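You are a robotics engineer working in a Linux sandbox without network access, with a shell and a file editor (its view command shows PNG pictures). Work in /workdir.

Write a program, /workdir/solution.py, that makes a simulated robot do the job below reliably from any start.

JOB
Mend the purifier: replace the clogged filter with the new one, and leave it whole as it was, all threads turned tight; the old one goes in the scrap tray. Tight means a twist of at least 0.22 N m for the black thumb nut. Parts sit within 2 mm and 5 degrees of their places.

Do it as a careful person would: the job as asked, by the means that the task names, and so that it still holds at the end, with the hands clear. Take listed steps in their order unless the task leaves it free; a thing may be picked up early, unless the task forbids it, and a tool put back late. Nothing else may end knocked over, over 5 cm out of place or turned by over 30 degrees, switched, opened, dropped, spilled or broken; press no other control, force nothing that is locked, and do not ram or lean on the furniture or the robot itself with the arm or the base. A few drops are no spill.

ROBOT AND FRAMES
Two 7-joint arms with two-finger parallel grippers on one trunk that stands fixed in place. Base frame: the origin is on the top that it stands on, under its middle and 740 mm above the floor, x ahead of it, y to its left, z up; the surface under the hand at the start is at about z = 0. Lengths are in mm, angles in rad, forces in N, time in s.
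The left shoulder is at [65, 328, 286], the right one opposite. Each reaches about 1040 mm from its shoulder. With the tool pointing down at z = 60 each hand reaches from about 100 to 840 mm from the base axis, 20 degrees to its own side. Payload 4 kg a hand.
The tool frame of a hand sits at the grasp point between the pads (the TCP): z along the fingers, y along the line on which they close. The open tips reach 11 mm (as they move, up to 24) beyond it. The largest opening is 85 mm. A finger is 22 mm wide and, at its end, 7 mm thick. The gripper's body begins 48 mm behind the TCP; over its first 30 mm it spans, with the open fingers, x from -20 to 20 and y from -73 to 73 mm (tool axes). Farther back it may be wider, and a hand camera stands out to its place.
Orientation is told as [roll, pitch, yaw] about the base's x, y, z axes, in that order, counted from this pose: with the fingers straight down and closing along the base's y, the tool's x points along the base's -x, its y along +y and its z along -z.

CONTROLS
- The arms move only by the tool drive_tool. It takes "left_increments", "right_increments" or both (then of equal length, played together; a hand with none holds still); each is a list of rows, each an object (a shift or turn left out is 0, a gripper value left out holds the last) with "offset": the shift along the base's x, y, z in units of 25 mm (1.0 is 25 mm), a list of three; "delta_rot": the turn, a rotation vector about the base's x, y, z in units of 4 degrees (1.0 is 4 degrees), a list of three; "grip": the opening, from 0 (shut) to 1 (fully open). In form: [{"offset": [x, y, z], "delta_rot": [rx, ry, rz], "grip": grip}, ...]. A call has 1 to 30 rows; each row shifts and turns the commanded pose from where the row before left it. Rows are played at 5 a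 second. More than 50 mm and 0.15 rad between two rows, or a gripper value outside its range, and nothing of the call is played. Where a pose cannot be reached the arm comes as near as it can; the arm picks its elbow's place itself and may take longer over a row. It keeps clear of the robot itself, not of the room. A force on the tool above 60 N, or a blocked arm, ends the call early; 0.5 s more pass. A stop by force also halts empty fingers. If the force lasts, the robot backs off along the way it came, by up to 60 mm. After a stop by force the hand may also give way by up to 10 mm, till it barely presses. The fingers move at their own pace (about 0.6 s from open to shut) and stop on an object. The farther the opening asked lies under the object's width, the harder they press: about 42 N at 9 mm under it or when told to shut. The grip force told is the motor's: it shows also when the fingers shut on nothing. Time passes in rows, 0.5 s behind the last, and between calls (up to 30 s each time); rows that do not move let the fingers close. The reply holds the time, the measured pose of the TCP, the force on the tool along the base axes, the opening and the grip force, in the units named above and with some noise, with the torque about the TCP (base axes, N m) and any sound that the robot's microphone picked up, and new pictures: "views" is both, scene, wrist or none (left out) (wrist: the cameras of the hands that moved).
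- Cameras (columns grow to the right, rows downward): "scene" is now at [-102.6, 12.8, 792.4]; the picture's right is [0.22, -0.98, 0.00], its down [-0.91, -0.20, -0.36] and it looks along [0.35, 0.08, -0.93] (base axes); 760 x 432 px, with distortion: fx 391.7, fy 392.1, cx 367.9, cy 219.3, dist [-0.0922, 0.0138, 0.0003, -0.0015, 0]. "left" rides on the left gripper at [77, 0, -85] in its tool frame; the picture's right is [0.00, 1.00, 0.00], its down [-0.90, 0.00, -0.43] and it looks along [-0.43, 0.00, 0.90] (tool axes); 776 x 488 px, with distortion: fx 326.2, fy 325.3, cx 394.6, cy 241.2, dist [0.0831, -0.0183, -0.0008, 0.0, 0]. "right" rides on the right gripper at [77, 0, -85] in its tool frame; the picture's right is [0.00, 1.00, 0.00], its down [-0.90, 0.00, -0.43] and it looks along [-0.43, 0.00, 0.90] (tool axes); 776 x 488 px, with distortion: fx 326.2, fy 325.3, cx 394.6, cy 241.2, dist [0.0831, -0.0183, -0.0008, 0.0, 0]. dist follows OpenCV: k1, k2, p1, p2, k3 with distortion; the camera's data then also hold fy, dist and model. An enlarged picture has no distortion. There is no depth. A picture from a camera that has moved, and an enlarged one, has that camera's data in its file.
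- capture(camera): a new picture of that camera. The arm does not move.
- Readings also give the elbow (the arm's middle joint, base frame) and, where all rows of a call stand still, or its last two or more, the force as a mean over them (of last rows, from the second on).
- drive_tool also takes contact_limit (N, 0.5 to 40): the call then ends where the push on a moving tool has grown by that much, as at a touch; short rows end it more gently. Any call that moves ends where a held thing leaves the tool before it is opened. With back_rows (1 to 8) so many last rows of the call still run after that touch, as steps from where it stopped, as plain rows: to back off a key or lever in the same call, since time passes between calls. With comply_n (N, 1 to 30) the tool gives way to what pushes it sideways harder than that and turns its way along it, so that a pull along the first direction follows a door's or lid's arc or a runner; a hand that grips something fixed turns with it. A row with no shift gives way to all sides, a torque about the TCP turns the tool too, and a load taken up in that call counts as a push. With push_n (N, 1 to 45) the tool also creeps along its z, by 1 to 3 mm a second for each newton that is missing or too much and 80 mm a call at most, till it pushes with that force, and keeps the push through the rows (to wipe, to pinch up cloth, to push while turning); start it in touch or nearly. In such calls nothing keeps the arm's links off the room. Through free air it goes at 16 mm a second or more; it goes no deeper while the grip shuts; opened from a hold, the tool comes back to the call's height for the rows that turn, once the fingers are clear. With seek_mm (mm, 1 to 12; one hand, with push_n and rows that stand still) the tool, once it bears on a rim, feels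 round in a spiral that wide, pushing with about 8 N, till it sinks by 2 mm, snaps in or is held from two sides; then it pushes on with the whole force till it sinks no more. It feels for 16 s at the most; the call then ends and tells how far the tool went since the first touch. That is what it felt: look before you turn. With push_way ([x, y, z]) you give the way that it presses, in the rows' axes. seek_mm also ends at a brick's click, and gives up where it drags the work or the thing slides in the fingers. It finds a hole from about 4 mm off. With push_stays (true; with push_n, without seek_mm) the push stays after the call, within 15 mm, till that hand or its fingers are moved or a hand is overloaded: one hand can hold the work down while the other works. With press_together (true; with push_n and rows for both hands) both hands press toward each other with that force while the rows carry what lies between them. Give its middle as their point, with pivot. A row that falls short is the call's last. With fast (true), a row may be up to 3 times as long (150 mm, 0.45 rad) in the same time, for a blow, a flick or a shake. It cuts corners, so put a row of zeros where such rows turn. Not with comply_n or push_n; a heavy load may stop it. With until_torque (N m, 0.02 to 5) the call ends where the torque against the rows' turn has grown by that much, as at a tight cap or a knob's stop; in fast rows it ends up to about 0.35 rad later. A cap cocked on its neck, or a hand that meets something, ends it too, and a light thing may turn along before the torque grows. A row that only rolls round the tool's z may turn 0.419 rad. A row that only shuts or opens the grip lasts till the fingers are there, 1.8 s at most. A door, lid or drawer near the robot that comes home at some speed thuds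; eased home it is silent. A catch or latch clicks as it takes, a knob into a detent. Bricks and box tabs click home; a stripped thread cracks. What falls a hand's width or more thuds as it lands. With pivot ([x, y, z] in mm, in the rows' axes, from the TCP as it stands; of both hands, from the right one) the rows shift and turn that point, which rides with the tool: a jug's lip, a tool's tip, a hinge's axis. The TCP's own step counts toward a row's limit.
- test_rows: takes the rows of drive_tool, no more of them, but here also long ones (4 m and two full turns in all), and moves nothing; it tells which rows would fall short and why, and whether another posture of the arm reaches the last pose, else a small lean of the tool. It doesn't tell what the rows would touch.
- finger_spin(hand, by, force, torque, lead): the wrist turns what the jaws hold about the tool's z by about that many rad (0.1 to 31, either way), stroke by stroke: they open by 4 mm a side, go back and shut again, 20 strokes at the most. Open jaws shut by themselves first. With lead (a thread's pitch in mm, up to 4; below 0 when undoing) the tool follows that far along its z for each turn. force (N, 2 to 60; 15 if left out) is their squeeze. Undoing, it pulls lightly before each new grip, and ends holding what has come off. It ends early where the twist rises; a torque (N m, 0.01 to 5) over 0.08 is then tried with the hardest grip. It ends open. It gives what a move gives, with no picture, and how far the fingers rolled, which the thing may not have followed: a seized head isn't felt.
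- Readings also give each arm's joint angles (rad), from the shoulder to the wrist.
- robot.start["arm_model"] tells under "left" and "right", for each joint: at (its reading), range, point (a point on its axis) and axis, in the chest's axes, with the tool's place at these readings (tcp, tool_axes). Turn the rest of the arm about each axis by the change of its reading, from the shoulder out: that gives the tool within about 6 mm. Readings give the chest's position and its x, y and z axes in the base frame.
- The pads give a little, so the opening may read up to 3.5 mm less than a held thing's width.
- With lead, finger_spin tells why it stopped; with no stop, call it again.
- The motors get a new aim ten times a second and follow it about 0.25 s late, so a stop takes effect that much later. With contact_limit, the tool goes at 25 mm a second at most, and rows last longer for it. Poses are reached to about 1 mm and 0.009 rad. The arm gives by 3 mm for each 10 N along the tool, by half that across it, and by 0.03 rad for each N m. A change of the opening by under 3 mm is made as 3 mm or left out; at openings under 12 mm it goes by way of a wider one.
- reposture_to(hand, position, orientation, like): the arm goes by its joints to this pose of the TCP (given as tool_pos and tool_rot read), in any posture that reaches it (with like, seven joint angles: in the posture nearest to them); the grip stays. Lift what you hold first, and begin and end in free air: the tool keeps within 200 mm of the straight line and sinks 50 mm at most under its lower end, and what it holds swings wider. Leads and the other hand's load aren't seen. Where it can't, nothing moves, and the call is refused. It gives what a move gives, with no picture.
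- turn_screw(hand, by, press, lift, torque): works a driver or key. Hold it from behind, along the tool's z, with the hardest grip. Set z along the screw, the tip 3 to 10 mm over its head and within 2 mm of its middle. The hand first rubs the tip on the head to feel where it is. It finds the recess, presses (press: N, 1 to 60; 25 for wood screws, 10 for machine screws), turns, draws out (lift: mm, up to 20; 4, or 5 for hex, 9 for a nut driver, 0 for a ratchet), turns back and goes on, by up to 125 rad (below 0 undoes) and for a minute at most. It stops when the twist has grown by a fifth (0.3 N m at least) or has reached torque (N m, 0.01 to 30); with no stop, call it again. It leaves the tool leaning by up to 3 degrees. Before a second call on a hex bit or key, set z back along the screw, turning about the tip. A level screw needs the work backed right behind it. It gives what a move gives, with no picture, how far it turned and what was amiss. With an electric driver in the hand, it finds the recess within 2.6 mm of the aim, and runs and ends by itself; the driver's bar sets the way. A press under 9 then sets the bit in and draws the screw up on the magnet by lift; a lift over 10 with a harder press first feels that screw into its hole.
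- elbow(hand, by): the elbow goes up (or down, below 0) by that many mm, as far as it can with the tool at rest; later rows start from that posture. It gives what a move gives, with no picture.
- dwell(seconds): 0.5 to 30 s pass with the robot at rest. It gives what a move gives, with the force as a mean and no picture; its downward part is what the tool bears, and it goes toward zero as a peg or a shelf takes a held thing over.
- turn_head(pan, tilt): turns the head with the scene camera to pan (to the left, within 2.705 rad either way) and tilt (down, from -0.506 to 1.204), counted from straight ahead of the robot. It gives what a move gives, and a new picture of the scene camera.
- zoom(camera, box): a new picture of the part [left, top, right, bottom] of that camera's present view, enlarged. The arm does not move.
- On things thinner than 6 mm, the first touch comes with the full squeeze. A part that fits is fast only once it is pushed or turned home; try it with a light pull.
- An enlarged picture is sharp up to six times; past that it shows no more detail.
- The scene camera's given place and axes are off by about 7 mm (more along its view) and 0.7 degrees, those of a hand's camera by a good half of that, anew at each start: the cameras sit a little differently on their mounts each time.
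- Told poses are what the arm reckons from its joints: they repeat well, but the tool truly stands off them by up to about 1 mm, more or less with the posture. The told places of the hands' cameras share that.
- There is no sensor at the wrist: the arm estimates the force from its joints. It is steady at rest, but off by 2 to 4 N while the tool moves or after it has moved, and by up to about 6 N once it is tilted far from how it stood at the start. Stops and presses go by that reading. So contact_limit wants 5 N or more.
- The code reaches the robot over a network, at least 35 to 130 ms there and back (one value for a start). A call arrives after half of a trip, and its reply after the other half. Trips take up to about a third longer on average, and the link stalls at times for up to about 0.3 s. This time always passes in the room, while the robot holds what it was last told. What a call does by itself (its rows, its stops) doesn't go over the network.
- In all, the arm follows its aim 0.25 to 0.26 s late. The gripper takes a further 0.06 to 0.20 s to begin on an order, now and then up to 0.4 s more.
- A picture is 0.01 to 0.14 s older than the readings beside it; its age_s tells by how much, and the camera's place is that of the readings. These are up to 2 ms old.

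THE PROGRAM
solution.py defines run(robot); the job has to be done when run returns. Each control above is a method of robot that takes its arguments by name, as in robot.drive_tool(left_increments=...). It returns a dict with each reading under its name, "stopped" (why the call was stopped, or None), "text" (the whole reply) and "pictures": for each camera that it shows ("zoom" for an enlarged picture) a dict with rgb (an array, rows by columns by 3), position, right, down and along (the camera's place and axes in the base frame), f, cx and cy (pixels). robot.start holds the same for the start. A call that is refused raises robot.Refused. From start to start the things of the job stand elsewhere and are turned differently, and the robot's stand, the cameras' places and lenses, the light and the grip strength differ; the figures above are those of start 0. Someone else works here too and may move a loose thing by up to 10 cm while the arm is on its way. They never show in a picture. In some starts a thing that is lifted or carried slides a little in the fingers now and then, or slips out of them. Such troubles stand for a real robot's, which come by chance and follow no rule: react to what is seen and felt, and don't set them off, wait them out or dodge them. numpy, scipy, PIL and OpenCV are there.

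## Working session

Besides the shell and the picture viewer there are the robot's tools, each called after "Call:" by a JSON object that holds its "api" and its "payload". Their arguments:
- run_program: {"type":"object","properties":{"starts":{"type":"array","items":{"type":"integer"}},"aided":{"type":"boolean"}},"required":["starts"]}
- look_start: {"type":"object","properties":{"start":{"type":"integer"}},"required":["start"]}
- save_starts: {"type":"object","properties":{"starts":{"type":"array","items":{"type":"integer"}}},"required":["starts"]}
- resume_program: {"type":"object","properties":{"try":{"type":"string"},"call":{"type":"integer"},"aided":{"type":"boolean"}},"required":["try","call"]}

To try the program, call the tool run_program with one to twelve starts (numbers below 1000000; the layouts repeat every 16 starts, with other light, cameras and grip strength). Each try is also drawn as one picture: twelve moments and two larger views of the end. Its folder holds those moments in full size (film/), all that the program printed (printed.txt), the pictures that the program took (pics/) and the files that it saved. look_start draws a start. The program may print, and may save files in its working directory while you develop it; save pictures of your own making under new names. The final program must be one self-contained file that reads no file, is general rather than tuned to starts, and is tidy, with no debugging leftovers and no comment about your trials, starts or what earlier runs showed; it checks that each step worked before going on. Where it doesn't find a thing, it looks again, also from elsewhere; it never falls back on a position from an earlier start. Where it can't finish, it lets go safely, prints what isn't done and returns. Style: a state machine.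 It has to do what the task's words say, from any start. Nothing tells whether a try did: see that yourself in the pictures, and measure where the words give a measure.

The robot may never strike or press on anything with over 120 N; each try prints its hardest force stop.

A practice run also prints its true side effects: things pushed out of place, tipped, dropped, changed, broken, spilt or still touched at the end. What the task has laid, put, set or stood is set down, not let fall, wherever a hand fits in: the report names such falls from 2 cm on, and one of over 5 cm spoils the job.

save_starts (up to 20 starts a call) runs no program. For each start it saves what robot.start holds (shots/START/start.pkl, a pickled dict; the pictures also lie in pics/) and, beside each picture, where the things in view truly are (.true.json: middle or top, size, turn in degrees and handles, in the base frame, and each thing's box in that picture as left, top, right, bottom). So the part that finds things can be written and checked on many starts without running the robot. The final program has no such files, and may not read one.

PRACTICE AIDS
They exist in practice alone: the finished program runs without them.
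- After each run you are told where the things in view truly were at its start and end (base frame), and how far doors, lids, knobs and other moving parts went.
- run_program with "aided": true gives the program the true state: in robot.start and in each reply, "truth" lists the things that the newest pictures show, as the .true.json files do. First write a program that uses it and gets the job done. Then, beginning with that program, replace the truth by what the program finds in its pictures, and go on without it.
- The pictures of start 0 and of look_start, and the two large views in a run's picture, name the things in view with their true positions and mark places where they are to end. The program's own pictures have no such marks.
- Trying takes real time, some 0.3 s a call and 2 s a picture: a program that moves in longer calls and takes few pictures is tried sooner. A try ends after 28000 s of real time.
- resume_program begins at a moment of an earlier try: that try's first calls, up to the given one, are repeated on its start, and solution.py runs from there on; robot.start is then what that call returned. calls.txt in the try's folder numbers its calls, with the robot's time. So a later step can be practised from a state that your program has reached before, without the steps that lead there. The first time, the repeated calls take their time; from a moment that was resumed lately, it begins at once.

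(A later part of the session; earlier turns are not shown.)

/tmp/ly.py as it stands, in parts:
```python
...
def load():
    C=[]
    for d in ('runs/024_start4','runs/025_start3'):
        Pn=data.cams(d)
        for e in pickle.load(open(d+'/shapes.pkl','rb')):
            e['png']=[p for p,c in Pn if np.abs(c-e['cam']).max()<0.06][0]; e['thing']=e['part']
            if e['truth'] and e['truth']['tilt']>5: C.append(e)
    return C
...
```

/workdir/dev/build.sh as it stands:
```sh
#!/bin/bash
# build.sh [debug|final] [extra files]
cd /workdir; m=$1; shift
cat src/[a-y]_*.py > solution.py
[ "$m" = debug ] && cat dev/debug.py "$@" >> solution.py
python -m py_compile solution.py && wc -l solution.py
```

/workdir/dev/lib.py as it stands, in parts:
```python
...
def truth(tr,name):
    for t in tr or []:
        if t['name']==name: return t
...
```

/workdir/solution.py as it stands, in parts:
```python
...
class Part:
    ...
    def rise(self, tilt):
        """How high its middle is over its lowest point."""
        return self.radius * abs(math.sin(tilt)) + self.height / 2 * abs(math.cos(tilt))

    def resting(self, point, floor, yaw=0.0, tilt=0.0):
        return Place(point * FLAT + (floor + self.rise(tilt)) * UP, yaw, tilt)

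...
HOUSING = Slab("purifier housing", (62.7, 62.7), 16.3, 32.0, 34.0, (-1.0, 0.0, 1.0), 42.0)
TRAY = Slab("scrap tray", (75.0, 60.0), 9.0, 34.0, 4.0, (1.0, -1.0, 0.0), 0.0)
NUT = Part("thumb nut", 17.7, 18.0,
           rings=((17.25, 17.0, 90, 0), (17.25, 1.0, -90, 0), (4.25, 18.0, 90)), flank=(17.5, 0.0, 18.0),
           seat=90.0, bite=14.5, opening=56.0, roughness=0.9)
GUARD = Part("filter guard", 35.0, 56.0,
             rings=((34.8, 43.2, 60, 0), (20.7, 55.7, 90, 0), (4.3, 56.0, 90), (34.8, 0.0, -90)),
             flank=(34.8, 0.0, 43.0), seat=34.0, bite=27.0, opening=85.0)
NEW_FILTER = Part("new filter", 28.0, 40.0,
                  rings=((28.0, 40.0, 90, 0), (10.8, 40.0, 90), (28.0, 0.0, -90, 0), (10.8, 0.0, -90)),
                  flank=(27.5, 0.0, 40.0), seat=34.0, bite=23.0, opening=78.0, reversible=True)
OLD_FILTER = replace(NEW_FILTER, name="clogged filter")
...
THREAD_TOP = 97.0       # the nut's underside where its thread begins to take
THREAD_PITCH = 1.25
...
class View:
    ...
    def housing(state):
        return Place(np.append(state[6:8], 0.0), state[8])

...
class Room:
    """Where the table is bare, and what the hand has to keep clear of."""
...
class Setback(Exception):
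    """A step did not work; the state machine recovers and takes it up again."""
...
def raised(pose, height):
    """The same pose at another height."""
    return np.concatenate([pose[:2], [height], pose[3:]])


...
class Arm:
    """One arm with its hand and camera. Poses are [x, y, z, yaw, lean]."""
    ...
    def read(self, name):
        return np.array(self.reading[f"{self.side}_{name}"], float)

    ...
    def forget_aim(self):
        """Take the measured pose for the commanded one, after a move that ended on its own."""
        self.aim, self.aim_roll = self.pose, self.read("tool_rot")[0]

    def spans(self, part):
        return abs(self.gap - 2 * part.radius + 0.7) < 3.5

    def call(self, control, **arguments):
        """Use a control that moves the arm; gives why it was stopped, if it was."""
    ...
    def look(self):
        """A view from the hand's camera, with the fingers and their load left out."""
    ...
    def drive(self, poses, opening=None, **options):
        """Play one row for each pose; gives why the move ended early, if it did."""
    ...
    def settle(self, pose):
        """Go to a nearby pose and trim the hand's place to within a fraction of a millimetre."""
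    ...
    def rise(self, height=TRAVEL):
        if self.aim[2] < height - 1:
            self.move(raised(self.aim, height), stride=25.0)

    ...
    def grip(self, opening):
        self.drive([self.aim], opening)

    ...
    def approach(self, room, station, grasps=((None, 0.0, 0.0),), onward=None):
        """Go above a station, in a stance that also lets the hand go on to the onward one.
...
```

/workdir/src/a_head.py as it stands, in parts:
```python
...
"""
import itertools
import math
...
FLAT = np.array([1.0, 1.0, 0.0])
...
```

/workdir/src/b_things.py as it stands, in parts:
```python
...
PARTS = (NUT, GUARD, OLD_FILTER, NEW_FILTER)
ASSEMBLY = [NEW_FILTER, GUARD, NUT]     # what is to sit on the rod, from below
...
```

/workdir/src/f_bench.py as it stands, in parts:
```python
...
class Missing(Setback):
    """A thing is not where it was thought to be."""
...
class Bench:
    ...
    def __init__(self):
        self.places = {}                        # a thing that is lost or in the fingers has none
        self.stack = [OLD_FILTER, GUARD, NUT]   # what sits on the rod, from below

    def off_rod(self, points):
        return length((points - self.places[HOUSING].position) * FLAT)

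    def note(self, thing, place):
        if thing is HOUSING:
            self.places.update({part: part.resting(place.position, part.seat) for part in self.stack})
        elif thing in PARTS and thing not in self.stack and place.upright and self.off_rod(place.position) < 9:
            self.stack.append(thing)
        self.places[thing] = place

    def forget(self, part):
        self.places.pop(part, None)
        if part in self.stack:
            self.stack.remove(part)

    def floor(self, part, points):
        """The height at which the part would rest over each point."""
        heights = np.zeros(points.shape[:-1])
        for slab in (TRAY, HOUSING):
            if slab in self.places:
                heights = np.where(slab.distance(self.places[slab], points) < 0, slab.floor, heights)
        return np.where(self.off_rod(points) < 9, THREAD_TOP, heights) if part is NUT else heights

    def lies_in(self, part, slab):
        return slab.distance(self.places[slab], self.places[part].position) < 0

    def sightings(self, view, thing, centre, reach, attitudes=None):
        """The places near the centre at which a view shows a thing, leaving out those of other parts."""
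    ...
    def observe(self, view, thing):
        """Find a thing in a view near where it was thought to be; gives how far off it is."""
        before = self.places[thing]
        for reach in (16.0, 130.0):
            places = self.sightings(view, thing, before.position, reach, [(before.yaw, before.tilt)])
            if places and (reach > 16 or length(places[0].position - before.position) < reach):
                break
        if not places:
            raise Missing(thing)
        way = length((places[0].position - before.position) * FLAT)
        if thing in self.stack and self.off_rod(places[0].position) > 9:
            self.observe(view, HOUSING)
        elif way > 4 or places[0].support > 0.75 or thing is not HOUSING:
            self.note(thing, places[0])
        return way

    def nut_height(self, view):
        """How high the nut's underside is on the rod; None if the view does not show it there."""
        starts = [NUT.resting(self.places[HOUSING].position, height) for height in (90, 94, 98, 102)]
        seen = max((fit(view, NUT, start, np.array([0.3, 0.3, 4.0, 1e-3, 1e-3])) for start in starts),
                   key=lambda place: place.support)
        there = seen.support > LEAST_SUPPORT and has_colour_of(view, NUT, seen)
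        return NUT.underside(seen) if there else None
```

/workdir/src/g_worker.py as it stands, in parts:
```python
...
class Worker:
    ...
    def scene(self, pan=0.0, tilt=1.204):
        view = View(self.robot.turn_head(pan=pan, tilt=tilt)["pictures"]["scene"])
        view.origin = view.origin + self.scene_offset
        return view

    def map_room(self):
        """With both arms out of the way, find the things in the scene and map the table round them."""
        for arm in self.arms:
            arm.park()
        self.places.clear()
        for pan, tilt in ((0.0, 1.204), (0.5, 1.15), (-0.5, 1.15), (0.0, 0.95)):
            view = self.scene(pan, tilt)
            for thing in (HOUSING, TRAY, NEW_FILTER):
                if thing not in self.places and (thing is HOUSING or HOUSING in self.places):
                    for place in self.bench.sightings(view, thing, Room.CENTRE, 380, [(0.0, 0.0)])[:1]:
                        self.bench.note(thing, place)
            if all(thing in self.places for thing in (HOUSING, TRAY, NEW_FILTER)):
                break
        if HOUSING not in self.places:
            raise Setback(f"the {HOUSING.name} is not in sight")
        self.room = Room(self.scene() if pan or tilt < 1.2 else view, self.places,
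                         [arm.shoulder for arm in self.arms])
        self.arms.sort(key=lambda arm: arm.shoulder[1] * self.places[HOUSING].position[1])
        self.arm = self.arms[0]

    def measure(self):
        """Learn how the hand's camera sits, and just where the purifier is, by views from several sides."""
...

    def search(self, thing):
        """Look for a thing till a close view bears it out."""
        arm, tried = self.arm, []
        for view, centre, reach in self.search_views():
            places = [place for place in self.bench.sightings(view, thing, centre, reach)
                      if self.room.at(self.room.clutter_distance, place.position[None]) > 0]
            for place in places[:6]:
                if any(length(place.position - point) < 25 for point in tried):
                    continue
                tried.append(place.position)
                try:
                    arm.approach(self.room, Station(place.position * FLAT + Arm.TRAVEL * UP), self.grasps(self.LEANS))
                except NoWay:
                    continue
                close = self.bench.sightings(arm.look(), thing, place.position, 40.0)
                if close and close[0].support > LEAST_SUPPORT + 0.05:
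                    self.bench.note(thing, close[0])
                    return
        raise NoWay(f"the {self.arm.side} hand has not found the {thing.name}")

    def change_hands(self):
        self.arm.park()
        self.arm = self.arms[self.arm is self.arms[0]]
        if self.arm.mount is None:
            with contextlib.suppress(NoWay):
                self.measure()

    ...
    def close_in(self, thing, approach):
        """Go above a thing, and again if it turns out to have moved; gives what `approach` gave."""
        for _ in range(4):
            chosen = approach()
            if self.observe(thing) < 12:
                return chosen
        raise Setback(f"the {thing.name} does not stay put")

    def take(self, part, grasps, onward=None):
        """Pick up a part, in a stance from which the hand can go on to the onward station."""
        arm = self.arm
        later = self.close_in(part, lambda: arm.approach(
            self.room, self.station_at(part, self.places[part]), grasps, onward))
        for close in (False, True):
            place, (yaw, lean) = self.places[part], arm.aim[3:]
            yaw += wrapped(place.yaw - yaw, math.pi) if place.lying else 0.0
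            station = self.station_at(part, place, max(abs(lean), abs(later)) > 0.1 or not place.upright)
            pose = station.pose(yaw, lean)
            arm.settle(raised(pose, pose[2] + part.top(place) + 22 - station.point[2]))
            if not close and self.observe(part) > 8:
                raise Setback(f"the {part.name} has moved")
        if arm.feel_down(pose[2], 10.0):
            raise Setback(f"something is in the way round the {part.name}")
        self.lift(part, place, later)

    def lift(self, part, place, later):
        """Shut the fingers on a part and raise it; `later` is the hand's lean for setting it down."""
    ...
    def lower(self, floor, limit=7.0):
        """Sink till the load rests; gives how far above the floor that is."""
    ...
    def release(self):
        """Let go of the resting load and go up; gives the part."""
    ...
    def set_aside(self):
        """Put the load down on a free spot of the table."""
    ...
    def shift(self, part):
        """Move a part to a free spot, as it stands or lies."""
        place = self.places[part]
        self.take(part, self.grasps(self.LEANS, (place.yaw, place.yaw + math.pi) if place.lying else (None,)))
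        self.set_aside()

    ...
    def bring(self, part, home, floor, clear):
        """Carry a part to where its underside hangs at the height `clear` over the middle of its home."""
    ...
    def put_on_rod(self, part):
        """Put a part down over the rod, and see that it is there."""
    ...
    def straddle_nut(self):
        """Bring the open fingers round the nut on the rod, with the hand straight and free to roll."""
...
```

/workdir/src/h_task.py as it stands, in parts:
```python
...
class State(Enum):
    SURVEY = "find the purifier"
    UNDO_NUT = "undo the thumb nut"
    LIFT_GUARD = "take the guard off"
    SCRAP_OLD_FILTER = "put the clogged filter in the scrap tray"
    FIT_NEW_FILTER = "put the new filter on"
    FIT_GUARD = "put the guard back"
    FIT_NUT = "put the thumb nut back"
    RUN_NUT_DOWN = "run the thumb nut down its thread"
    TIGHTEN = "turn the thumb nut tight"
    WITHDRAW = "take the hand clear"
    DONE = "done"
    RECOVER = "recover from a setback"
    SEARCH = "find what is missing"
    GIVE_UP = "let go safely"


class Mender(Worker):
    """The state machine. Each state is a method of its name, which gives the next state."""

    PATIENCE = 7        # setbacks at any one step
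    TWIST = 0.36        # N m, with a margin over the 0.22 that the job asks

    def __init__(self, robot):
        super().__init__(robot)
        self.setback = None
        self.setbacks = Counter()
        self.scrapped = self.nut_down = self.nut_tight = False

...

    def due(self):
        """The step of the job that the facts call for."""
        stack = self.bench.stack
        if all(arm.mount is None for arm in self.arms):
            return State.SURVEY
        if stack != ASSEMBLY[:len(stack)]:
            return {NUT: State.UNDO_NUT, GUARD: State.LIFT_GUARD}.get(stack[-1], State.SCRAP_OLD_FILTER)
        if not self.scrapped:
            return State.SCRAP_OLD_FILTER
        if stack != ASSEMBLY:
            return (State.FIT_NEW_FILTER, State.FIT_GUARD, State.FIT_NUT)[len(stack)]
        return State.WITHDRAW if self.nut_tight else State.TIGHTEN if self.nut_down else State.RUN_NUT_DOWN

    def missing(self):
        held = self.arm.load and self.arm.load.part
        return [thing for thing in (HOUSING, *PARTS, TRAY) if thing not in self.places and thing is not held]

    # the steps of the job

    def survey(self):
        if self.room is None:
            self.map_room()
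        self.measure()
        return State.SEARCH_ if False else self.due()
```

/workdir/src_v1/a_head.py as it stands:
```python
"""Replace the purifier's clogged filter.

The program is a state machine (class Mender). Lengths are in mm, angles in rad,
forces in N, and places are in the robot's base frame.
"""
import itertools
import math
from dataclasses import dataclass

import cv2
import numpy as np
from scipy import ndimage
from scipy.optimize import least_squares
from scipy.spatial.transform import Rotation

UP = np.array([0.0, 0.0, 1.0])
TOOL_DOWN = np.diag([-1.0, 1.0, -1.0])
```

```bash
cd /workdir && python - <<'EOF'
s=open('src/a_head.py').read()
s=s.replace("import itertools","import contextlib\nimport itertools")
open('src/a_head.py','w').write(s)
s=open('src/f_bench.py').read()
a=s.index('    def note(');b=s.index('    def floor(')
s=s[:a]+'''    def note(self, thing, place):
        """Enter a thing's place; what sits on the rod goes along with the housing."""
        if thing is HOUSING:
            for part in self.stack:
                if part in self.places:
                    self.places[part].position += place.position - self.places[HOUSING].position
                else:
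                    self.places[part] = part.resting(place.position, part.seat)
        elif thing in PARTS:
            self.forget(thing)
            if place.upright and self.off_rod(place.position) < 9:
                self.stack.append(thing)
        self.places[thing] = place

    def forget(self, part):
        self.places.pop(part, None)
        if part in self.stack:
            self.stack.remove(part)

'''+s[b:]
s=s.replace('''        if thing in self.stack and self.off_rod(places[0].position) > 9:
            self.observe(view, HOUSING)
        elif way''','''        if way''')
s=s.replace('''        self.places = {}                        # a thing that is lost or in the fingers has none''','''        self.places = {}                        # a part that is lost or in the fingers has none''')
open('src/f_bench.py','w').write(s)

s=open('src/g_worker.py').read()
a=s.index('        self.places.clear()');b=s.index('        self.arms.sort(')
s=s[:a]+'''        first = self.scene()
        others = (self.scene(pan, tilt) for pan, tilt in ((0.5, 1.15), (-0.5, 1.15), (0.0, 0.95)))
        for view in itertools.chain([first], others):
            for thing in (HOUSING, TRAY, NEW_FILTER):
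                if thing not in self.places and (thing is HOUSING or HOUSING in self.places):
                    for place in self.bench.sightings(view, thing, Room.CENTRE, 380, [(0.0, 0.0)])[:1]:
                        self.bench.note(thing, place)
            if all(thing in self.places for thing in (HOUSING, TRAY, NEW_FILTER)):
                break
        if HOUSING not in self.places:
            raise Setback(f"the {HOUSING.name} is not in sight")
        self.room = Room(first, self.places, [arm.shoulder for arm in self.arms])
'''+s[b:]
s=s.replace("later = self.close_in(part, lambda: arm.approach(","later = self.close_in(HOUSING if part in self.bench.stack else part, lambda: arm.approach(")
open('src/g_worker.py','w').write(s)

s=open('src/h_task.py').read()
a=s.index('    def due(')
s=s[:a]+'''    def due(self):
        """The state that the facts call for."""
        stack = self.bench.stack
        if all(arm.mount is None for arm in self.arms):
            return State.SURVEY
        if self.missing():
            return State.SEARCH
        if self.strays():
            return State.CLEAR_AWAY
        return self.step_due()

    def step_due(self):
        stack = self.bench.stack
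        if stack != ASSEMBLY[:len(stack)]:
            return {NUT: State.UNDO_NUT, GUARD: State.LIFT_GUARD}.get(stack[-1], State.SCRAP_OLD_FILTER)
        if not self.scrapped:
            return State.SCRAP_OLD_FILTER
        if stack == [NEW_FILTER] and not self.filter_centred():
            return State.FIT_NEW_FILTER
        if stack != ASSEMBLY:
            return (State.FIT_NEW_FILTER, State.FIT_GUARD, State.FIT_NUT)[len(stack)]
        return State.WITHDRAW if self.nut_tight else State.TIGHTEN if self.nut_down else State.RUN_NUT_DOWN

    def missing(self):
        held = self.arm.load and self.arm.load.part
        return [thing for thing in (HOUSING, *PARTS, TRAY)
                if thing is self.doubted or (thing not in self.places and thing is not held)]

    def strays(self):
        """Parts that have ended up on the housing or in the tray, where they do not belong."""
        return [part for part in PARTS if part in self.places and part not in self.bench.stack
                and (self.bench.lies_in(part, HOUSING) or (part is not OLD_FILTER and self.bench.lies_in(part, TRAY)))]

    def filter_centred(self):
        return self.bench.off_rod(self.places[NEW_FILTER].position) < 1.4

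    # the steps of the job

    def survey(self):
        if self.room is None:
            self.map_room()
        self.measure()
        return self.due()

    def undo_nut(self):
        self.nut_down = self.nut_tight = False
        pose = self.straddle_nut()
        self.twist_nut(0.7)
        for _ in range(8):
            if "come off" in self.spin_nut(pose, -12.5, 25.0):
                break
        else:
            raise Setback("the nut does not come off")
        self.lift(NUT, NUT.resting(self.arm.pose[:3], THREAD_TOP + 1), 0.0)
        self.set_aside()
        return self.due()

    def lift_guard(self):
        if self.arm.load:
            self.set_aside()
        self.shift(GUARD)
        return self.due()

    def scrap_old_filter(self):
        try:
            self.bring(OLD_FILTER, TRAY, TRAY.floor, TRAY.rim + 20)
            if self.lower(TRAY.floor) > 8:
                raise Setback("something is in the way in the tray")
            self.observe(self.release())
        except NoWay:
            if OLD_FILTER not in self.places or not self.bench.lies_in(OLD_FILTER, TRAY):
                raise
        self.scrapped = self.bench.lies_in(OLD_FILTER, TRAY)
        if not self.scrapped:
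            raise Setback("the clogged filter is not in the tray")
        return self.due()

    def fit_new_filter(self):
        self.put_on_rod(NEW_FILTER)
        if not self.filter_centred():
            raise Setback("the new filter sits off the middle")
        return self.due()

    def fit_guard(self):
        self.put_on_rod(GUARD)
        return self.due()

    def fit_nut(self):
        self.put_on_rod(NUT)
        return self.due()

    def run_nut_down(self):
        pose = self.straddle_nut()
        for _ in range(6):
            if self.spin_nut(pose, 12.5, 12.0):
                break
        self.check_nut()
        self.nut_down = True
        return self.due()

    def tighten(self):
        self.straddle_nut()
        for _ in range(2):
            self.twist_nut(-0.7)
        self.check_nut()
        self.nut_tight = True
        return self.due()

    def withdraw(self):
        self.arm.rise(260.0)
        print("The purifier is mended.")
        return State.DONE

    # the nut on its thread

    def spin_nut(self, pose, angle, squeeze):
        """Spin the nut from the hand's height and place at `pose`; gives why it stopped, if it did."""
        arm = self.arm
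        arm.settle(np.append(pose[:3], [arm.aim[3], 0.0]))
        stopped = arm.call("finger_spin", hand=arm.side, by=angle, force=squeeze,
                           lead=math.copysign(THREAD_PITCH, angle))
        arm.forget_aim()
        return stopped or ""

    def twist_nut(self, angle):
        """Turn the nut with the hardest grip, pressing down so that the purifier does not turn along."""
        arm = self.arm
        start = arm.aim.copy()
        arm.grip(0.0)
        if not arm.spans(NUT):
            raise Missing(NUT)
        arm.drive([start] * 3, push_n=15.0)
        stopped = arm.drive([start + [0, 0, 0, share * angle, 0] for share in np.linspace(0, 1, 11)[1:]],
                            push_n=15.0, until_torque=self.TWIST)
        arm.forget_aim()
        arm.drive([raised(arm.aim, arm.aim[2] + 3)], NUT.opening)
        arm.forget_aim()
        arm.settle(start)
        return stopped

    def check_nut(self):
        """Go up and see that the nut is down on the guard."""
        self.arm.rise()
        view = self.arm.look()
        self.bench.observe(view, HOUSING)
        height = self.bench.nut_height(view)
        if height is None:
            raise Missing(NUT)
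        if height > NUT.seat + 3.5:
            raise Jammed("the nut has not run down")

    # mishaps

    def recover(self):
        arm, setback = self.arm, self.setback
        if isinstance(setback, Missing):
            if setback.thing in PARTS:
                self.bench.forget(setback.thing)
            else:
                self.doubted = setback.thing
        self.setback = None
        self.get_clear()
        if isinstance(setback, NoWay):
            if arm.load:
                self.set_aside()
            self.change_hands()
        return State.UNDO_NUT if isinstance(setback, Jammed) else self.due()

    def get_clear(self):
        arm = self.arm
        arm.forget_aim()
        if not arm.load and arm.aim[2] < Arm.TRAVEL - 15:
            arm.grip(arm.gap + 12)
        arm.rise()

    def search(self):
        if self.arm.load:
            self.set_aside()
        self.look_for(self.missing()[0])
        self.doubted = None
        return self.due()

    def clear_away(self):
        if self.arm.load:
            self.set_aside()
        self.shift(self.strays()[0])
        return self.due()

    def give_up(self):
        steps = list(State)
        undone = steps[steps.index(self.step_due()):steps.index(State.WITHDRAW)]
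        print("Not done:", "; ".join(step.value for step in undone) or "nothing")
        for way_out in (self.get_clear, self.set_aside, self.drop_gently):
            with contextlib.suppress(Setback, self.robot.Refused):
                if self.arm.load or way_out == self.get_clear:
                    way_out()
        return State.DONE

    def drop_gently(self):
        """Set the load down on whatever is under it."""
        self.lower(0.0)
        self.release()


def run(robot):
    Mender(robot).run()
'''
s=s.replace('''        stack = self.bench.stack
        if all(arm.mount''','''        if all(arm.mount''')
s=s.replace('''    GIVE_UP =''','''    CLEAR_AWAY = "move a stray part out of the way"
    GIVE_UP =''')
s=s.replace('''class Mender(''','''class Jammed(Setback):
    """The nut has to come off and go on again."""


class Mender(''')
s=s.replace("        self.setback = None\n        self.setbacks","        self.setback = None\n        self.doubted = None     # a slab that is not at its noted place\n        self.setbacks")
open('src/h_task.py','w').write(s)
s=open('src/g_worker.py').read()
s=s.replace("def search(self, thing)","def look_for(self, thing)")
open('src/g_worker.py','w').write(s)
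EOF
cat > dev/debug.py <<'EOF'


# ======================= development wrapper (not part of the final program)
import pickle as _pk, time as _time, traceback as _tb
_LOG=open('log.txt','w'); _DATA=[]; _M=[None]
_NAMES={HOUSING:'blue purifier housing',TRAY:'scrap tray',NUT:'black thumb nut',GUARD:'steel filter guard',OLD_FILTER:'clogged filter',NEW_FILTER:'new filter'}
_SH={'blue purifier housing':'H','black thumb nut':'N','steel filter guard':'G','clogged filter':'O','new filter':'F','scrap tray':'T'}
def _log(*a): _print(*a,file=_LOG,flush=True)
_print=print
def print(*a,**k):
    _log('PRINT',*a); _print(*a,**k)
def _n(v): return '['+' '.join(f'{x:g}' for x in np.round(v,2))+']'
class _Spy:
    def __init__(s,r): s._r=r; s.start=r.start; s.Refused=r.Refused; s.n=0; s.truth={}; s.side='right'
    def __getattr__(s,name):
        def f(**k):
            try: rep=getattr(s._r,name)(**k)
            except s.Refused as e: _log('REFUSED',name,e); raise
            s.n+=1
            a={x:(f'{len(v)}r' if x.endswith('increments') else v) for x,v in k.items() if x not in('hand','like','orientation','position')}
            s.side=side=k.get('hand') or ('left' if 'left_increments' in k else 'right' if 'right_increments' in k else s.side)
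            if name=='test_rows': _log(s.n,'  test',rep['text'][:130].replace('\n',' ') if 'fall short' in rep['text'] else 'ok')
            elif name in('capture','zoom','turn_head'):
                s.truth={t['name']:t for t in rep.get('truth') or []}
                _log(s.n,name[:4],' '.join(f"{_SH[n]}{_n(t['centre'][:2])}z{t['foot_top_z'][0]:.0f}y{t['yaw']:.0f}"+(f"TILT{t['tilt']}" if t['tilt'] else '') for n,t in s.truth.items() if n in _SH))
            else:
                g=lambda x:rep[side+'_'+x]
                _log(s.n,f"t{rep['time_s']:.0f}",name[:6],side[0],' '.join(f'{x}={v}' for x,v in a.items()).replace(side+'_increments=',''),_n(g('tool_pos')),_n(g('tool_rot')),'F',_n(g('contact_force')),'Mz',g('moment')[2],'gap',g('finger_gap'),'q7',round(g('joint angles')[6],1),rep.get('fingers rolled',''),('STOP '+rep['stopped'][:150]) if rep['stopped'] else '',('SOUND '+rep['text'][rep['text'].index('sound'):][:60]) if 'sound' in rep['text'] else '')
            return rep
        return f
_find=find
def find(view,thing,centre,reach,*a,**k):
    t0=_time.time(); P=_find(view,thing,centre,reach,*a,**k); t=_M[0].robot.truth.get(_NAMES[thing]); p=P[0] if P else None
    err=None if (p is None or t is None) else _n(np.round(p.position-np.array(t['centre'])*(FLAT if thing.tint else 1),1))
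    _log('   FIND',thing.name,f'r{reach:.0f}','none' if p is None else f'{_n(np.round(p.position,1))} yaw {math.degrees(p.yaw):.0f} tilt {math.degrees(p.tilt):.0f} sup {p.support:.2f} n{len(P)}','err',err,f'{_time.time()-t0:.1f}s')
    _DATA.append(dict(n=_M[0].robot.n,thing=thing.name,centre=np.array(centre),reach=reach,truth=t,all=_M[0].robot.truth,mount=_M[0].arm.mount,hidden=np.packbits(view.hidden),cam=view.told_origin))
    return P
_cal=calibrate
def calibrate(v,p):
    r=_cal(v,p); _log('   CAL',np.round(r[0][:3],1),np.round(np.degrees(r[0][3:]),2),np.round(r[1].position,1),round(r[2],2)); return r
_cl=Arm.check_load
def _check_load(s,view):
    a=(s.load.middle.copy(),s.load.slant); _cl(s,view); t=_M[0].robot.truth.get(_NAMES[s.load.part])
    _log('   LOAD',s.load.part.name,'CHANGED '+_n(s.load.middle-a[0])+f' {s.load.slant-a[1]:.2f}' if (s.load.middle!=a[0]).any() else '','err',t and _n(np.round(s.load.place(s.pose).position-t['centre'],1)),t and t['tilt'])
Arm.check_load=_check_load
def _traced(cls,name):
    f=getattr(cls,name)
    def g(s,*a,**k):
        r=f(s,*a,**k); _log('   RES',name,r if r is None else round(float(r),2)); return r
    setattr(cls,name,g)
_traced(Bench,'nut_height'); _traced(Worker,'lower'); _traced(Bench,'observe')
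def _wrap(name):
    f=getattr(Mender,name)
    def g(s): _log('=====',name,[p.name for p in s.bench.stack]); return f(s)
    setattr(Mender,name,g)
for _s in State:
    if _s is not State.DONE: _wrap(_s.name.lower())
def _setup(m): pass
def run(robot):
    m=_M[0]=Mender(_Spy(robot))
    try: _setup(m); m.run()
    except Exception: _log(_tb.format_exc()); _print(_tb.format_exc()[-700:])
    _pk.dump(_DATA,open('finds.pkl','wb'))
    if m.room is not None: _pk.dump(dict(grid=m.room.grid[0,0],bare=m.room.bare_depth.astype('f2'),clutter=m.room.clutter_distance[...,0].astype('f2')),open('room.pkl','wb'))
EOF
cat > dev/show.sh <<'EOF'
#!/bin/bash
for d in "$@"; do echo "## $d $(grep -cE '^[0-9]' $d/log.txt) calls"; grep -E "PRINT|REFUSED|CHANGED|Traceback|Error|FIND.*r130 none|TILT|SOUND|nut_height" $d/log.txt | cut -c1-200 | uniq | head -${N:-25}; done
EOF
dev/build.sh debug; python -m pyflakes solution.py 2>/dev/null | head
```

```text
1631 solution.py
```

Call:
{"api": "run_program", "payload": {"starts": [0], "aided": true}}

```text
start 0: the program ran to its end; ended at 784 s after 231 calls; force stops 0; side effects: none; picture: runs/027_start0/film.png
truly, at the start (base frame, mm): blue purifier housing middle [230.0, 61.0, 51.0], turned -73.0 degrees; new filter middle [209.0, 206.0, 20.0], turned 58.0 degrees; steel filter guard middle [230.0, 61.0, 62.0], turned -73.0 degrees; black thumb nut middle [230.0, 61.0, 99.0], turned -73.0 degrees; clogged filter middle [230.0, 61.0, 54.0], turned -73.0 degrees; scrap top [226.0, -160.0, 4.0], turned -54.0 degrees; leaflet middle [462.0, -80.0, 133.0], turned -82.0 degrees; small white push button middle [303.0, 480.0, 18.0], turned -90.0 degrees; scrap tray middle [226.0, -160.0, 18.0], turned -54.0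 degrees; yellow push button middle [228.0, 445.0, 18.0], turned -90.0 degrees; leaflet middle [466.0, 720.0, 133.0], turned -90.0 degrees
truly, at the end (base frame, mm): blue purifier housing middle [231.0, 60.0, 51.0], turned 116.0 degrees; new filter middle [230.0, 60.0, 54.0], turned -113.0 degrees; steel filter guard middle [230.0, 60.0, 62.0], turned 116.0 degrees; black thumb nut middle [231.0, 60.0, 99.0], turned 89.0 degrees; clogged filter middle [226.0, -160.0, 24.0], turned -73.0 degrees; scrap top [226.0, -160.0, 4.0], turned -54.0 degrees
Setback while trying to undo the thumb nut: the right hand did not arrive (it fell short)
Setback while trying to run the thumb nut down its thread: the thumb nut is not in sight
Setback while trying to put the thumb nut back: no way for the right hand to [304.0, 80.0, 18.0]
Setback while trying to put the thumb nut back: no way for the left hand to [304.0, 80.0, 18.0]
Setback while trying to put the thumb nut back: no way for the right hand to [304.0, 80.0, 18.0]
Setback while trying to put the thumb nut back: no way for the left hand to [304.0, 80.0, 18.0]
Setback while trying to put the thumb nut back: no way for the right hand to [304.0, 80.0, 18.0]
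Setback while trying to put the thumb nut back: no way for the left hand to [304.0, 80.0, 18.0]
Setback while trying to put the thumb nut back: no way for the right hand to [304.0, 80.0, 18.0]
Not done: put the thumb nut back; run the thumb nut down its thread; turn the thumb nut tight
```

```bash
cd /workdir && wc -l src/*; L=runs/027_start0/log.txt; sed -n '/===== undo_nut/,/===== lift_guard/p' $L | cut -c1-230 | head -60; echo ...; sed -n '/===== fit_nut/,$p' $L | grep -v "test" | cut -c1-230 | head -70
```

```text
   51 src/a_head.py
  150 src/b_things.py
  278 src/c_vision.py
  138 src/d_room.py
  309 src/e_arm.py
   84 src/f_bench.py
  302 src/g_worker.py
  255 src/h_task.py
 1567 total
===== undo_nut ['clogged filter', 'filter guard', 'thumb nut']
23   test ok
24 t49 drive_ r 16r [230.5 61 164.6] [0 0 -1.05] F [0.1 -0.4 -0.2] Mz 0.05 gap 56.4 q7 0.1   
25 capt H[230 61]z0y-73 F[209 206]z0y58 G[230 61]z34y-73 N[230 61]z90y-73 O[230 61]z34y-73 T[226 -160]z0y-54
   FIND purifier housing r16 [230.6 61.2 0] yaw 17 tilt 0 sup 0.94 n1 err [0.6 0.2 0] 0.1s
   RES observe 0.35
26 t50 drive_ r 1r [229.7 62 144.4] [0 0.01 -1.05] F [0.3 -0.7 1.6] Mz 0.02 gap 56.4 q7 0.1   
27 t50 drive_ r 1r [230.4 60.5 145.2] [0 0.01 -1.05] F [-0.1 -0.8 0.4] Mz -0.03 gap 56.4 q7 0.1   
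28 t51 drive_ r 1r [230.4 61.6 145.3] [0 0.01 -1.05] F [0.7 -1.3 -0.4] Mz -0.02 gap 56.4 q7 0.1   
29 t54 drive_ r 10r contact_limit=10.0 [230.7 61.9 119.1] [0 0.01 -1.05] F [0.5 -1.3 1] Mz 0.08 gap 56.4 q7 0.0   
30 t56 drive_ r 1r [230.3 61.6 119.2] [0 0 -1.05] F [-0.3 -1.2 1.1] Mz 0.14 gap 34.6 q7 0.0   
31 t57 drive_ r 3r push_n=15.0 [230.3 61.6 119.2] [0 0 -1.05] F [-0.6 -4.9 13.8] Mz 0.13 gap 34.6 q7 0.0   
32 t60 drive_ r 10r push_n=15.0 until_torque=0.36 [230.2 61.6 119.2] [0 0 -0.35] F [0.7 -4.5 14] Mz 0.11 gap 34.6 q7 0.7   
33 t62 drive_ r 1r [230.4 61.3 115.9] [0 0 -0.35] F [1 -0.3 0.7] Mz 0.13 gap 56.1 q7 0.7   
34 t67 drive_ r 30r [229.1 61.1 117.8] [-0.01 0 2.3] F [-0.8 -1.1 -0.3] Mz -0.02 gap 56.1 q7 3.1   
35 t68 drive_ r 16r [229 60.3 117.9] [-0.01 0 2.31] F [0.2 -0.8 0.1] Mz -0.01 gap 56.1 q7 3.1   
PRINT Setback while trying to undo the thumb nut: the right hand did not arrive (it fell short)
===== recover ['clogged filter', 'filter guard', 'thumb nut']
36 t69 drive_ r 1r [228.1 59.4 118] [-0 0.01 2.3] F [1.1 -0.9 -1.2] Mz 0.12 gap 68.0 q7 3.1   
37 t70 drive_ r 3r [227.5 59.4 165.4] [-0 0.01 2.3] F [1.1 -1.3 -1.9] Mz -0.17 gap 68.0 q7 3.1   
===== undo_nut ['clogged filter', 'filter guard', 'thumb nut']
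38   test ok
39 t77 drive_ r 27r [231.8 60.6 165.1] [0 0 -0.84] F [-0.8 -0.4 0.4] Mz -0.01 gap 56.1 q7 0.3   
40 capt H[230 61]z0y-73 F[209 206]z0y58 G[230 61]z34y-73 N[230 61]z90y-34 O[230 62]z34y-73 T[226 -160]z0y-54
   FIND purifier housing r16 [230.5 61.3 0] yaw 17 tilt 0 sup 0.99 n1 err [0.5 0.3 0] 0.1s
   RES observe 0.08
41 t78 drive_ r 1r [230.6 60.2 144.9] [0 0 -0.84] F [1.2 -1.3 0.2] Mz 0.04 gap 56.1 q7 0.3   
42 t78 drive_ r 1r [230.9 61.4 145.3] [0 0 -0.84] F [0.9 -1.6 0.8] Mz 0.08 gap 56.1 q7 0.3   
43 t81 drive_ r 10r contact_limit=10.0 [231.4 61.1 119.2] [0 0 -0.84] F [0.7 -2 1.5] Mz 0.1 gap 56.1 q7 0.2   
44 t82 drive_ r 1r [231 60.8 119.2] [0 0 -0.84] F [-0.3 -3.3 0.7] Mz 0.0 gap 34.6 q7 0.2   
45 t84 drive_ r 3r push_n=15.0 [231 60.8 119.2] [0 0 -0.84] F [0.3 -6.4 15.9] Mz -0.02 gap 34.6 q7 0.2   
46 t86 drive_ r 10r push_n=15.0 until_torque=0.36 [231.2 61.3 119.4] [0 0 -0.14] F [0.4 -5.2 13.6] Mz 0.05 gap 34.6 q7 0.9   
47 t87 drive_ r 1r [231.1 61.5 116.4] [0 0 -0.14] F [1.8 -0.3 -0.2] Mz 0.2 gap 56.1 q7 0.9   
48 t89 drive_ r 7r [230.9 61 118.7] [-0 0 -0.83] F [0.1 -1.2 -0.7] Mz 0.04 gap 56.1 q7 0.3   
49 t90 drive_ r 1r [230.8 61.1 118.7] [-0 0 -0.83] F [0 -1.4 -0.8] Mz 0.04 gap 56.1 q7 0.3   
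50 t166 finger r by=-12.5 force=25.0 lead=-1.25 [230.6 61.3 121.3] [-0 0 -0.9] F [0.8 -1.9 -0.9] Mz 0.0 gap 53.1 q7 0.6 -12.497  
51 t166 drive_ r 1r [230.5 61.4 119.1] [-0 0 -0.9] F [1.4 -0.8 0.3] Mz 0.09 gap 53.1 q7 0.6   
52 t241 finger r by=-12.5 force=25.0 lead=-1.25 [231.2 60.9 121.5] [0 0 -0.96] F [0.7 -1.7 0.2] Mz -0.04 gap 53.1 q7 0.6 -12.497  
53 t241 drive_ r 1r [229.9 61.2 119] [0 0 -0.96] F [0.8 -0.5 1.3] Mz 0.11 gap 53.1 q7 0.6   
54 t242 drive_ r 1r [230.1 61.3 119] [0 0 -0.96] F [0.7 -0.9 1.4] Mz 0.11 gap 53.1 q7 0.6   
55 t300 finger r by=-12.5 force=25.0 lead=-1.25 [231.2 60.8 127.4] [-0 0 1.83] F [0.7 -1.6 -1.2] Mz 0.12 gap 35.3 q7 3.0 -12.217 STOP it has come off its thread and is still held 
56 t301 drive_ r 1r [231.2 60.8 127.3] [-0 0 1.83] F [0.5 -1.4 -1.2] Mz 0.12 gap 35.3 q7 3.0   
57 t302 drive_ r 3r [231.8 61.1 164.7] [0 0 1.83] F [0.1 -0.6 -0.3] Mz 0.16 gap 35.3 q7 3.0   
58   test ok
59 t306 drive_ r 13r [83.5 173.3 165] [-0 -0 1.05] F [1.7 -1.4 -0.6] Mz -0.01 gap 35.3 q7 2.0   
60 capt H[231 61]z0y-73 F[209 206]z0y58 G[230 61]z34y-73 N[83 173]z140y-72 O[231 61]z34y-73 T[226 -160]z0y-54
   LOAD thumb nut CHANGED [-0.96 -0 -2.36] -0.00 err [1 1.2 -2.9] 0
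61 t308 drive_ r 5r [82.6 171.4 56.9] [-0 -0 1.05] F [1.1 -0.9 0.6] Mz 0.16 gap 35.3 q7 1.9   
62 t311 drive_ r 12r contact_limit=7.0 [82.7 171.5 24.8] [-0 -0 1.05] F [0.8 -1.5 1.8] Mz -0.01 gap 35.3 q7 1.9  STOP stopped in row 12 (right hand): the force on the tool changed by as much as was asked; the commanded pose now li
   RES lower -2.15
63 t312 drive_ r 1r [82.8 171.5 24.8] [-0 -0 1.05] F [1 -1.1 1.2] Mz 0.0 gap 51.5 q7 1.9   
64 t314 drive_ r 7r [83.3 171.7 165.7] [0 -0.01 1.05] F [0.6 -0.6 -1] Mz -0.15 gap 51.5 q7 2.1   
65 capt H[231 61]z0y-73 F[209 206]z0y58 G[230 61]z34y-73 N[83 172]z0y-72 O[231 61]z34y-73 T[226 -160]z0y-54
   FIND thumb nut r16 [82.9 171.3 9] yaw 60 tilt 0 sup 0.85 n2 err [-0.1 -0.7 0] 0.2s
   RES observe 1.09
===== lift_guard ['clogged filter', 'filter guard']
...
===== fit_nut ['new filter', 'filter guard']
150 t424 drive_ r 16r [83.1 171.1 164.7] [0 0 -2.36] F [1.4 -1.4 0.1] Mz 0.11 gap 56.1 q7 -0.9   
151 capt H[231 61]z0y-73 F[232 62]z34y58 G[232 61]z34y-73 N[83 172]z0y-72 O[226 -160]z4y-73 T[226 -160]z0y-54
   FIND thumb nut r16 [83.2 171.7 9] yaw 60 tilt 0 sup 0.79 n1 err [0.2 -0.3 0] 0.2s
   RES observe 0.47
152 t426 drive_ r 7r [83.2 170.8 51.9] [0 0 -2.35] F [0.8 -1 1.4] Mz -0.03 gap 56.1 q7 -0.9   
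153 t427 drive_ r 1r [83.3 171.8 52] [0 0 -2.35] F [1.7 -0.9 0.9] Mz 0.02 gap 56.1 q7 -0.9   
154 capt H[231 61]z0y-73 F[232 62]z34y58 G[232 61]z34y-73 N[83 172]z0y-72 O[226 -160]z4y-73 T[226 -160]z0y-54
   FIND thumb nut r16 [83.4 171.8 9] yaw 60 tilt 0 sup 0.83 n1 err [0.4 -0.2 0] 0.2s
   RES observe 0.19
155 t428 drive_ r 1r [84.5 171.9 52.1] [0 0 -2.35] F [1.1 -1.1 0.5] Mz 0.01 gap 56.1 q7 -0.9   
156 t428 drive_ r 1r [83.4 171.6 52] [0 0 -2.35] F [1.3 -0.9 0.7] Mz 0.04 gap 56.1 q7 -0.9   
157 t431 drive_ r 10r contact_limit=10.0 [83.8 171.4 26.8] [0 0 -2.35] F [-0.1 -0.7 2.2] Mz 0.18 gap 56.1 q7 -0.9   
158 t432 drive_ r 1r [83.8 171.5 27.1] [0 0 -2.35] F [0.2 -0.8 2.3] Mz 0.18 gap 36.0 q7 -0.9   
159 t434 drive_ r 7r [83.1 172.1 165.7] [0 0 -2.35] F [-0.6 -1.4 -1] Mz -0.03 gap 36.0 q7 -0.9   
161 t436 drive_ r 8r [231.1 61 165.3] [0 0 -2.35] F [-0.7 -1.1 0.3] Mz -0.07 gap 36.0 q7 -0.5   
162 capt H[231 61]z0y-73 F[232 62]z34y58 G[232 61]z34y-73 N[231 61]z138y-72TILT2 O[226 -160]z4y-73 T[226 -160]z0y-54
   LOAD thumb nut  err [0 -0.1 -0.8] 2
   FIND purifier housing r16 [231.5 61.5 0] yaw 17 tilt 0 sup 1.00 n1 err [0.5 0.5 0] 0.1s
   RES observe 0.41
163 t438 drive_ r 1r [231 61.1 145.5] [0 0 -2.36] F [0.9 -0.9 -0.6] Mz 0.16 gap 36.0 q7 -0.5   
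164 t439 drive_ r 1r [232 62.2 145.7] [-0 0 -2.36] F [0 -0.9 0.2] Mz 0.05 gap 36.0 q7 -0.5   
165 t439 drive_ r 1r [231.9 61.9 145.5] [-0 0 -2.36] F [0.2 -0.7 0.7] Mz 0.06 gap 36.0 q7 -0.5   
166 t442 drive_ r 11r contact_limit=7.0 [231.6 61.6 124.1] [-0 0 -2.36] F [0.9 -0.7 1.8] Mz 0.09 gap 36.0 q7 -0.5  STOP stopped in row 10 (right hand): the force on the tool changed by as much as was asked; the commanded pose now 
   RES lower -0.02
167 t443 drive_ r 1r [231.6 61.6 124.1] [-0 0 -2.36] F [0.8 -1.1 1.5] Mz 0.09 gap 51.5 q7 -0.5   
168 t444 drive_ r 3r [231.3 61.6 165.3] [0 -0 -2.35] F [1.1 -1.4 -1.3] Mz -0.09 gap 51.5 q7 -0.5   
169 capt H[231 61]z0y-73 F[232 62]z34y58 G[232 61]z34y-73 N[231 61]z98y-71 O[226 -160]z4y-73 T[226 -160]z0y-54
   FIND purifier housing r16 [231.5 61.1 0] yaw 17 tilt 0 sup 0.93 n1 err [0.5 0.1 0] 0.1s
   RES observe 0.34
   FIND thumb nut r16 [231.3 61.1 106] yaw -135 tilt 0 sup 0.76 n1 err [0.3 0.1 -1] 0.1s
   RES observe 0.29
===== run_nut_down ['new filter', 'filter guard', 'thumb nut']
171 t447 drive_ r 10r [231.1 60.6 164.3] [0 -0 -1.83] F [0.7 0.3 1.3] Mz 0.08 gap 56.8 q7 -0.0   
172 capt H[231 61]z0y-73 F[232 62]z34y58 G[232 61]z34y-73 N[231 61]z98y-71 O[226 -160]z4y-73 T[226 -160]z0y-54
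   FIND purifier housing r16 [231.5 61.2 0] yaw 17 tilt 0 sup 0.93 n1 err [0.5 0.2 0] 0.1s
   RES observe 0.03
173 t448 drive_ r 1r [231.2 61.3 145.2] [0 -0 -1.83] F [1.3 -1.4 0.6] Mz 0.03 gap 56.8 q7 -0.1   
174 t451 drive_ r 10r contact_limit=10.0 [231.3 61.1 119.5] [0 -0 -1.83] F [0.8 -1.3 1.1] Mz 0.12 gap 56.8 q7 -0.1   
175 t452 drive_ r 1r [231.4 61.3 119.5] [0 -0 -1.83] F [0.6 -1.4 0.9] Mz 0.12 gap 56.8 q7 -0.1   
176 t502 finger r by=12.5 force=12.0 lead=1.25 [231.3 61.2 117.9] [0.01 0 1.38] F [1 -0.6 0.4] Mz -0.05 gap 52.5 q7 -2.6 12.497  
177 t503 drive_ r 1r [232.1 61.1 118.8] [-0 0 1.38] F [0.8 -0.6 -1.1] Mz -0.11 gap 52.5 q7 -2.6   
178 t503 drive_ r 1r [231.2 61.4 118.8] [-0 0 1.38] F [1 -1.1 -0.9] Mz -0.08 gap 52.5 q7 -2.6   
179 t563 finger r by=12.5 force=12.0 lead=1.25 [231.4 61.9 116.8] [0 0.01 1.44] F [0.9 -1.8 0] Mz 0.02 gap 53.1 q7 -2.6 12.497  
180 t563 drive_ r 1r [231.3 61.4 118.6] [-0 0 1.44] F [1.8 -0.8 -0.5] Mz -0.06 gap 53.1 q7 -2.6   
181 t623 finger r by=12.5 force=12.0 lead=1.25 [231 61.8 117.8] [0.01 0.01 1.51] F [0.5 -1.3 -0.9] Mz -0.04 gap 53.5 q7 -2.5 12.497  
182 t623 drive_ r 1r [232.2 61.7 118.9] [-0 0 1.51] F [0.2 -0.2 -0.8] Mz -0.16 gap 53.5 q7 -2.5   
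183 t624 drive_ r 1r [231 61.5 118.6] [0 0 1.51] F [0.8 -0.7 -0.8] Mz -0.08 gap 53.5 q7 -2.5   
184 t625 drive_ r 1r [231.8 60.8 119.7] [0 0 1.51] F [0.6 -0.9 -0.2] Mz -0.05 gap 53.5 q7 -2.5   
185 t693 finger r by=12.5 force=12.0 lead=1.25 [230.6 59.9 114.5] [0 -0 -2.9] F [0.2 -0.5 -1.2] Mz 0.11 gap 53.5 q7 -1.0 4.416 STOP it turns too hard, or the strokes slip, at about 0.52 N m 
186 t694 drive_ r 4r [230.4 59.5 164.9] [-0 -0 -2.9] F [0.1 -1.9 -2] Mz -0.07 gap 53.5 q7 -1.0   
187 capt H[231 60]z0y116 F[230 60]z34y-113 G[230 60]z34y116 N[231 60]z90y89 O[226 -160]z4y-73 T[226 -160]z0y-54
   FIND purifier housing r16 [231.7 59.7 0] yaw 26 tilt 0 sup 0.93 n1 err [0.7 -0.3 0] 0.1s
   RES observe 1.47
   RES nut_height None
PRINT Setback while trying to run the thumb nut down its thread: the thumb nut is not in sight
===== recover ['new filter', 'filter guard', 'thumb nut']
===== search ['new filter', 'filter guard']
188 capt H[231 60]z0y116 F[230 60]z34y-113 G[230 60]z34y116 N[231 60]z90y89 O[226 -160]z4y-73 T[226 -160]z0y-54
   FIND thumb nut r200 none err None 4.4s
189 t701 drive_ r 8r [230.1 59.6 400.6] [-0 -0 -2.9] F [0.3 -1.4 -0.8] Mz -0.04 gap 53.5 q7 -0.9   
190 t705 repost r  [399.4 -330.3 615.4] [0 0.5 3.14] F [2.2 -0.8 1.4] Mz -0.05 gap 53.5 q7 -0.0   
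191 t706 drive_ r 1r [399.5 -330.1 615.3] [0 0.5 3.14] F [2 -0.6 1.2] Mz -0.06 gap 19.5 q7 -0.0   
192 turn H[231 60]z0y116 F[230 60]z34y-113 G[230 60]z34y116 N[231 60]z90y89 O[226 -160]z4y-73
   FIND thumb nut r440 [225.8 58.5 106] yaw 0 tilt 0 sup 0.61 n11 err [-5.2 -1.5 7] 21.8s
194 t734 drive_ r 24r [226.6 59.1 164.2] [-0 0 3.14] F [2.1 -2 0] Mz 0.07 gap 85.1 q7 -1.6   
195 capt H[231 60]z0y116 F[230 60]z34y-113 G[230 60]z34y116 N[231 60]z90y89 O[226 -160]z4y-73 T[226 -160]z0y-54
   FIND thumb nut r40 none err None 1.3s
197 t737 drive_ r 3r [259 64.7 165.1] [-0 0 3.14] F [-1.3 -1.4 -0.2] Mz 0.01 gap 85.1 q7 -1.5   
198 capt H[231 60]z0y116 F[230 60]z34y-113 G[230 60]z34y116 N[231 60]z90y89 O[226 -160]z4y-73 T[226 -160]z0y-54
```

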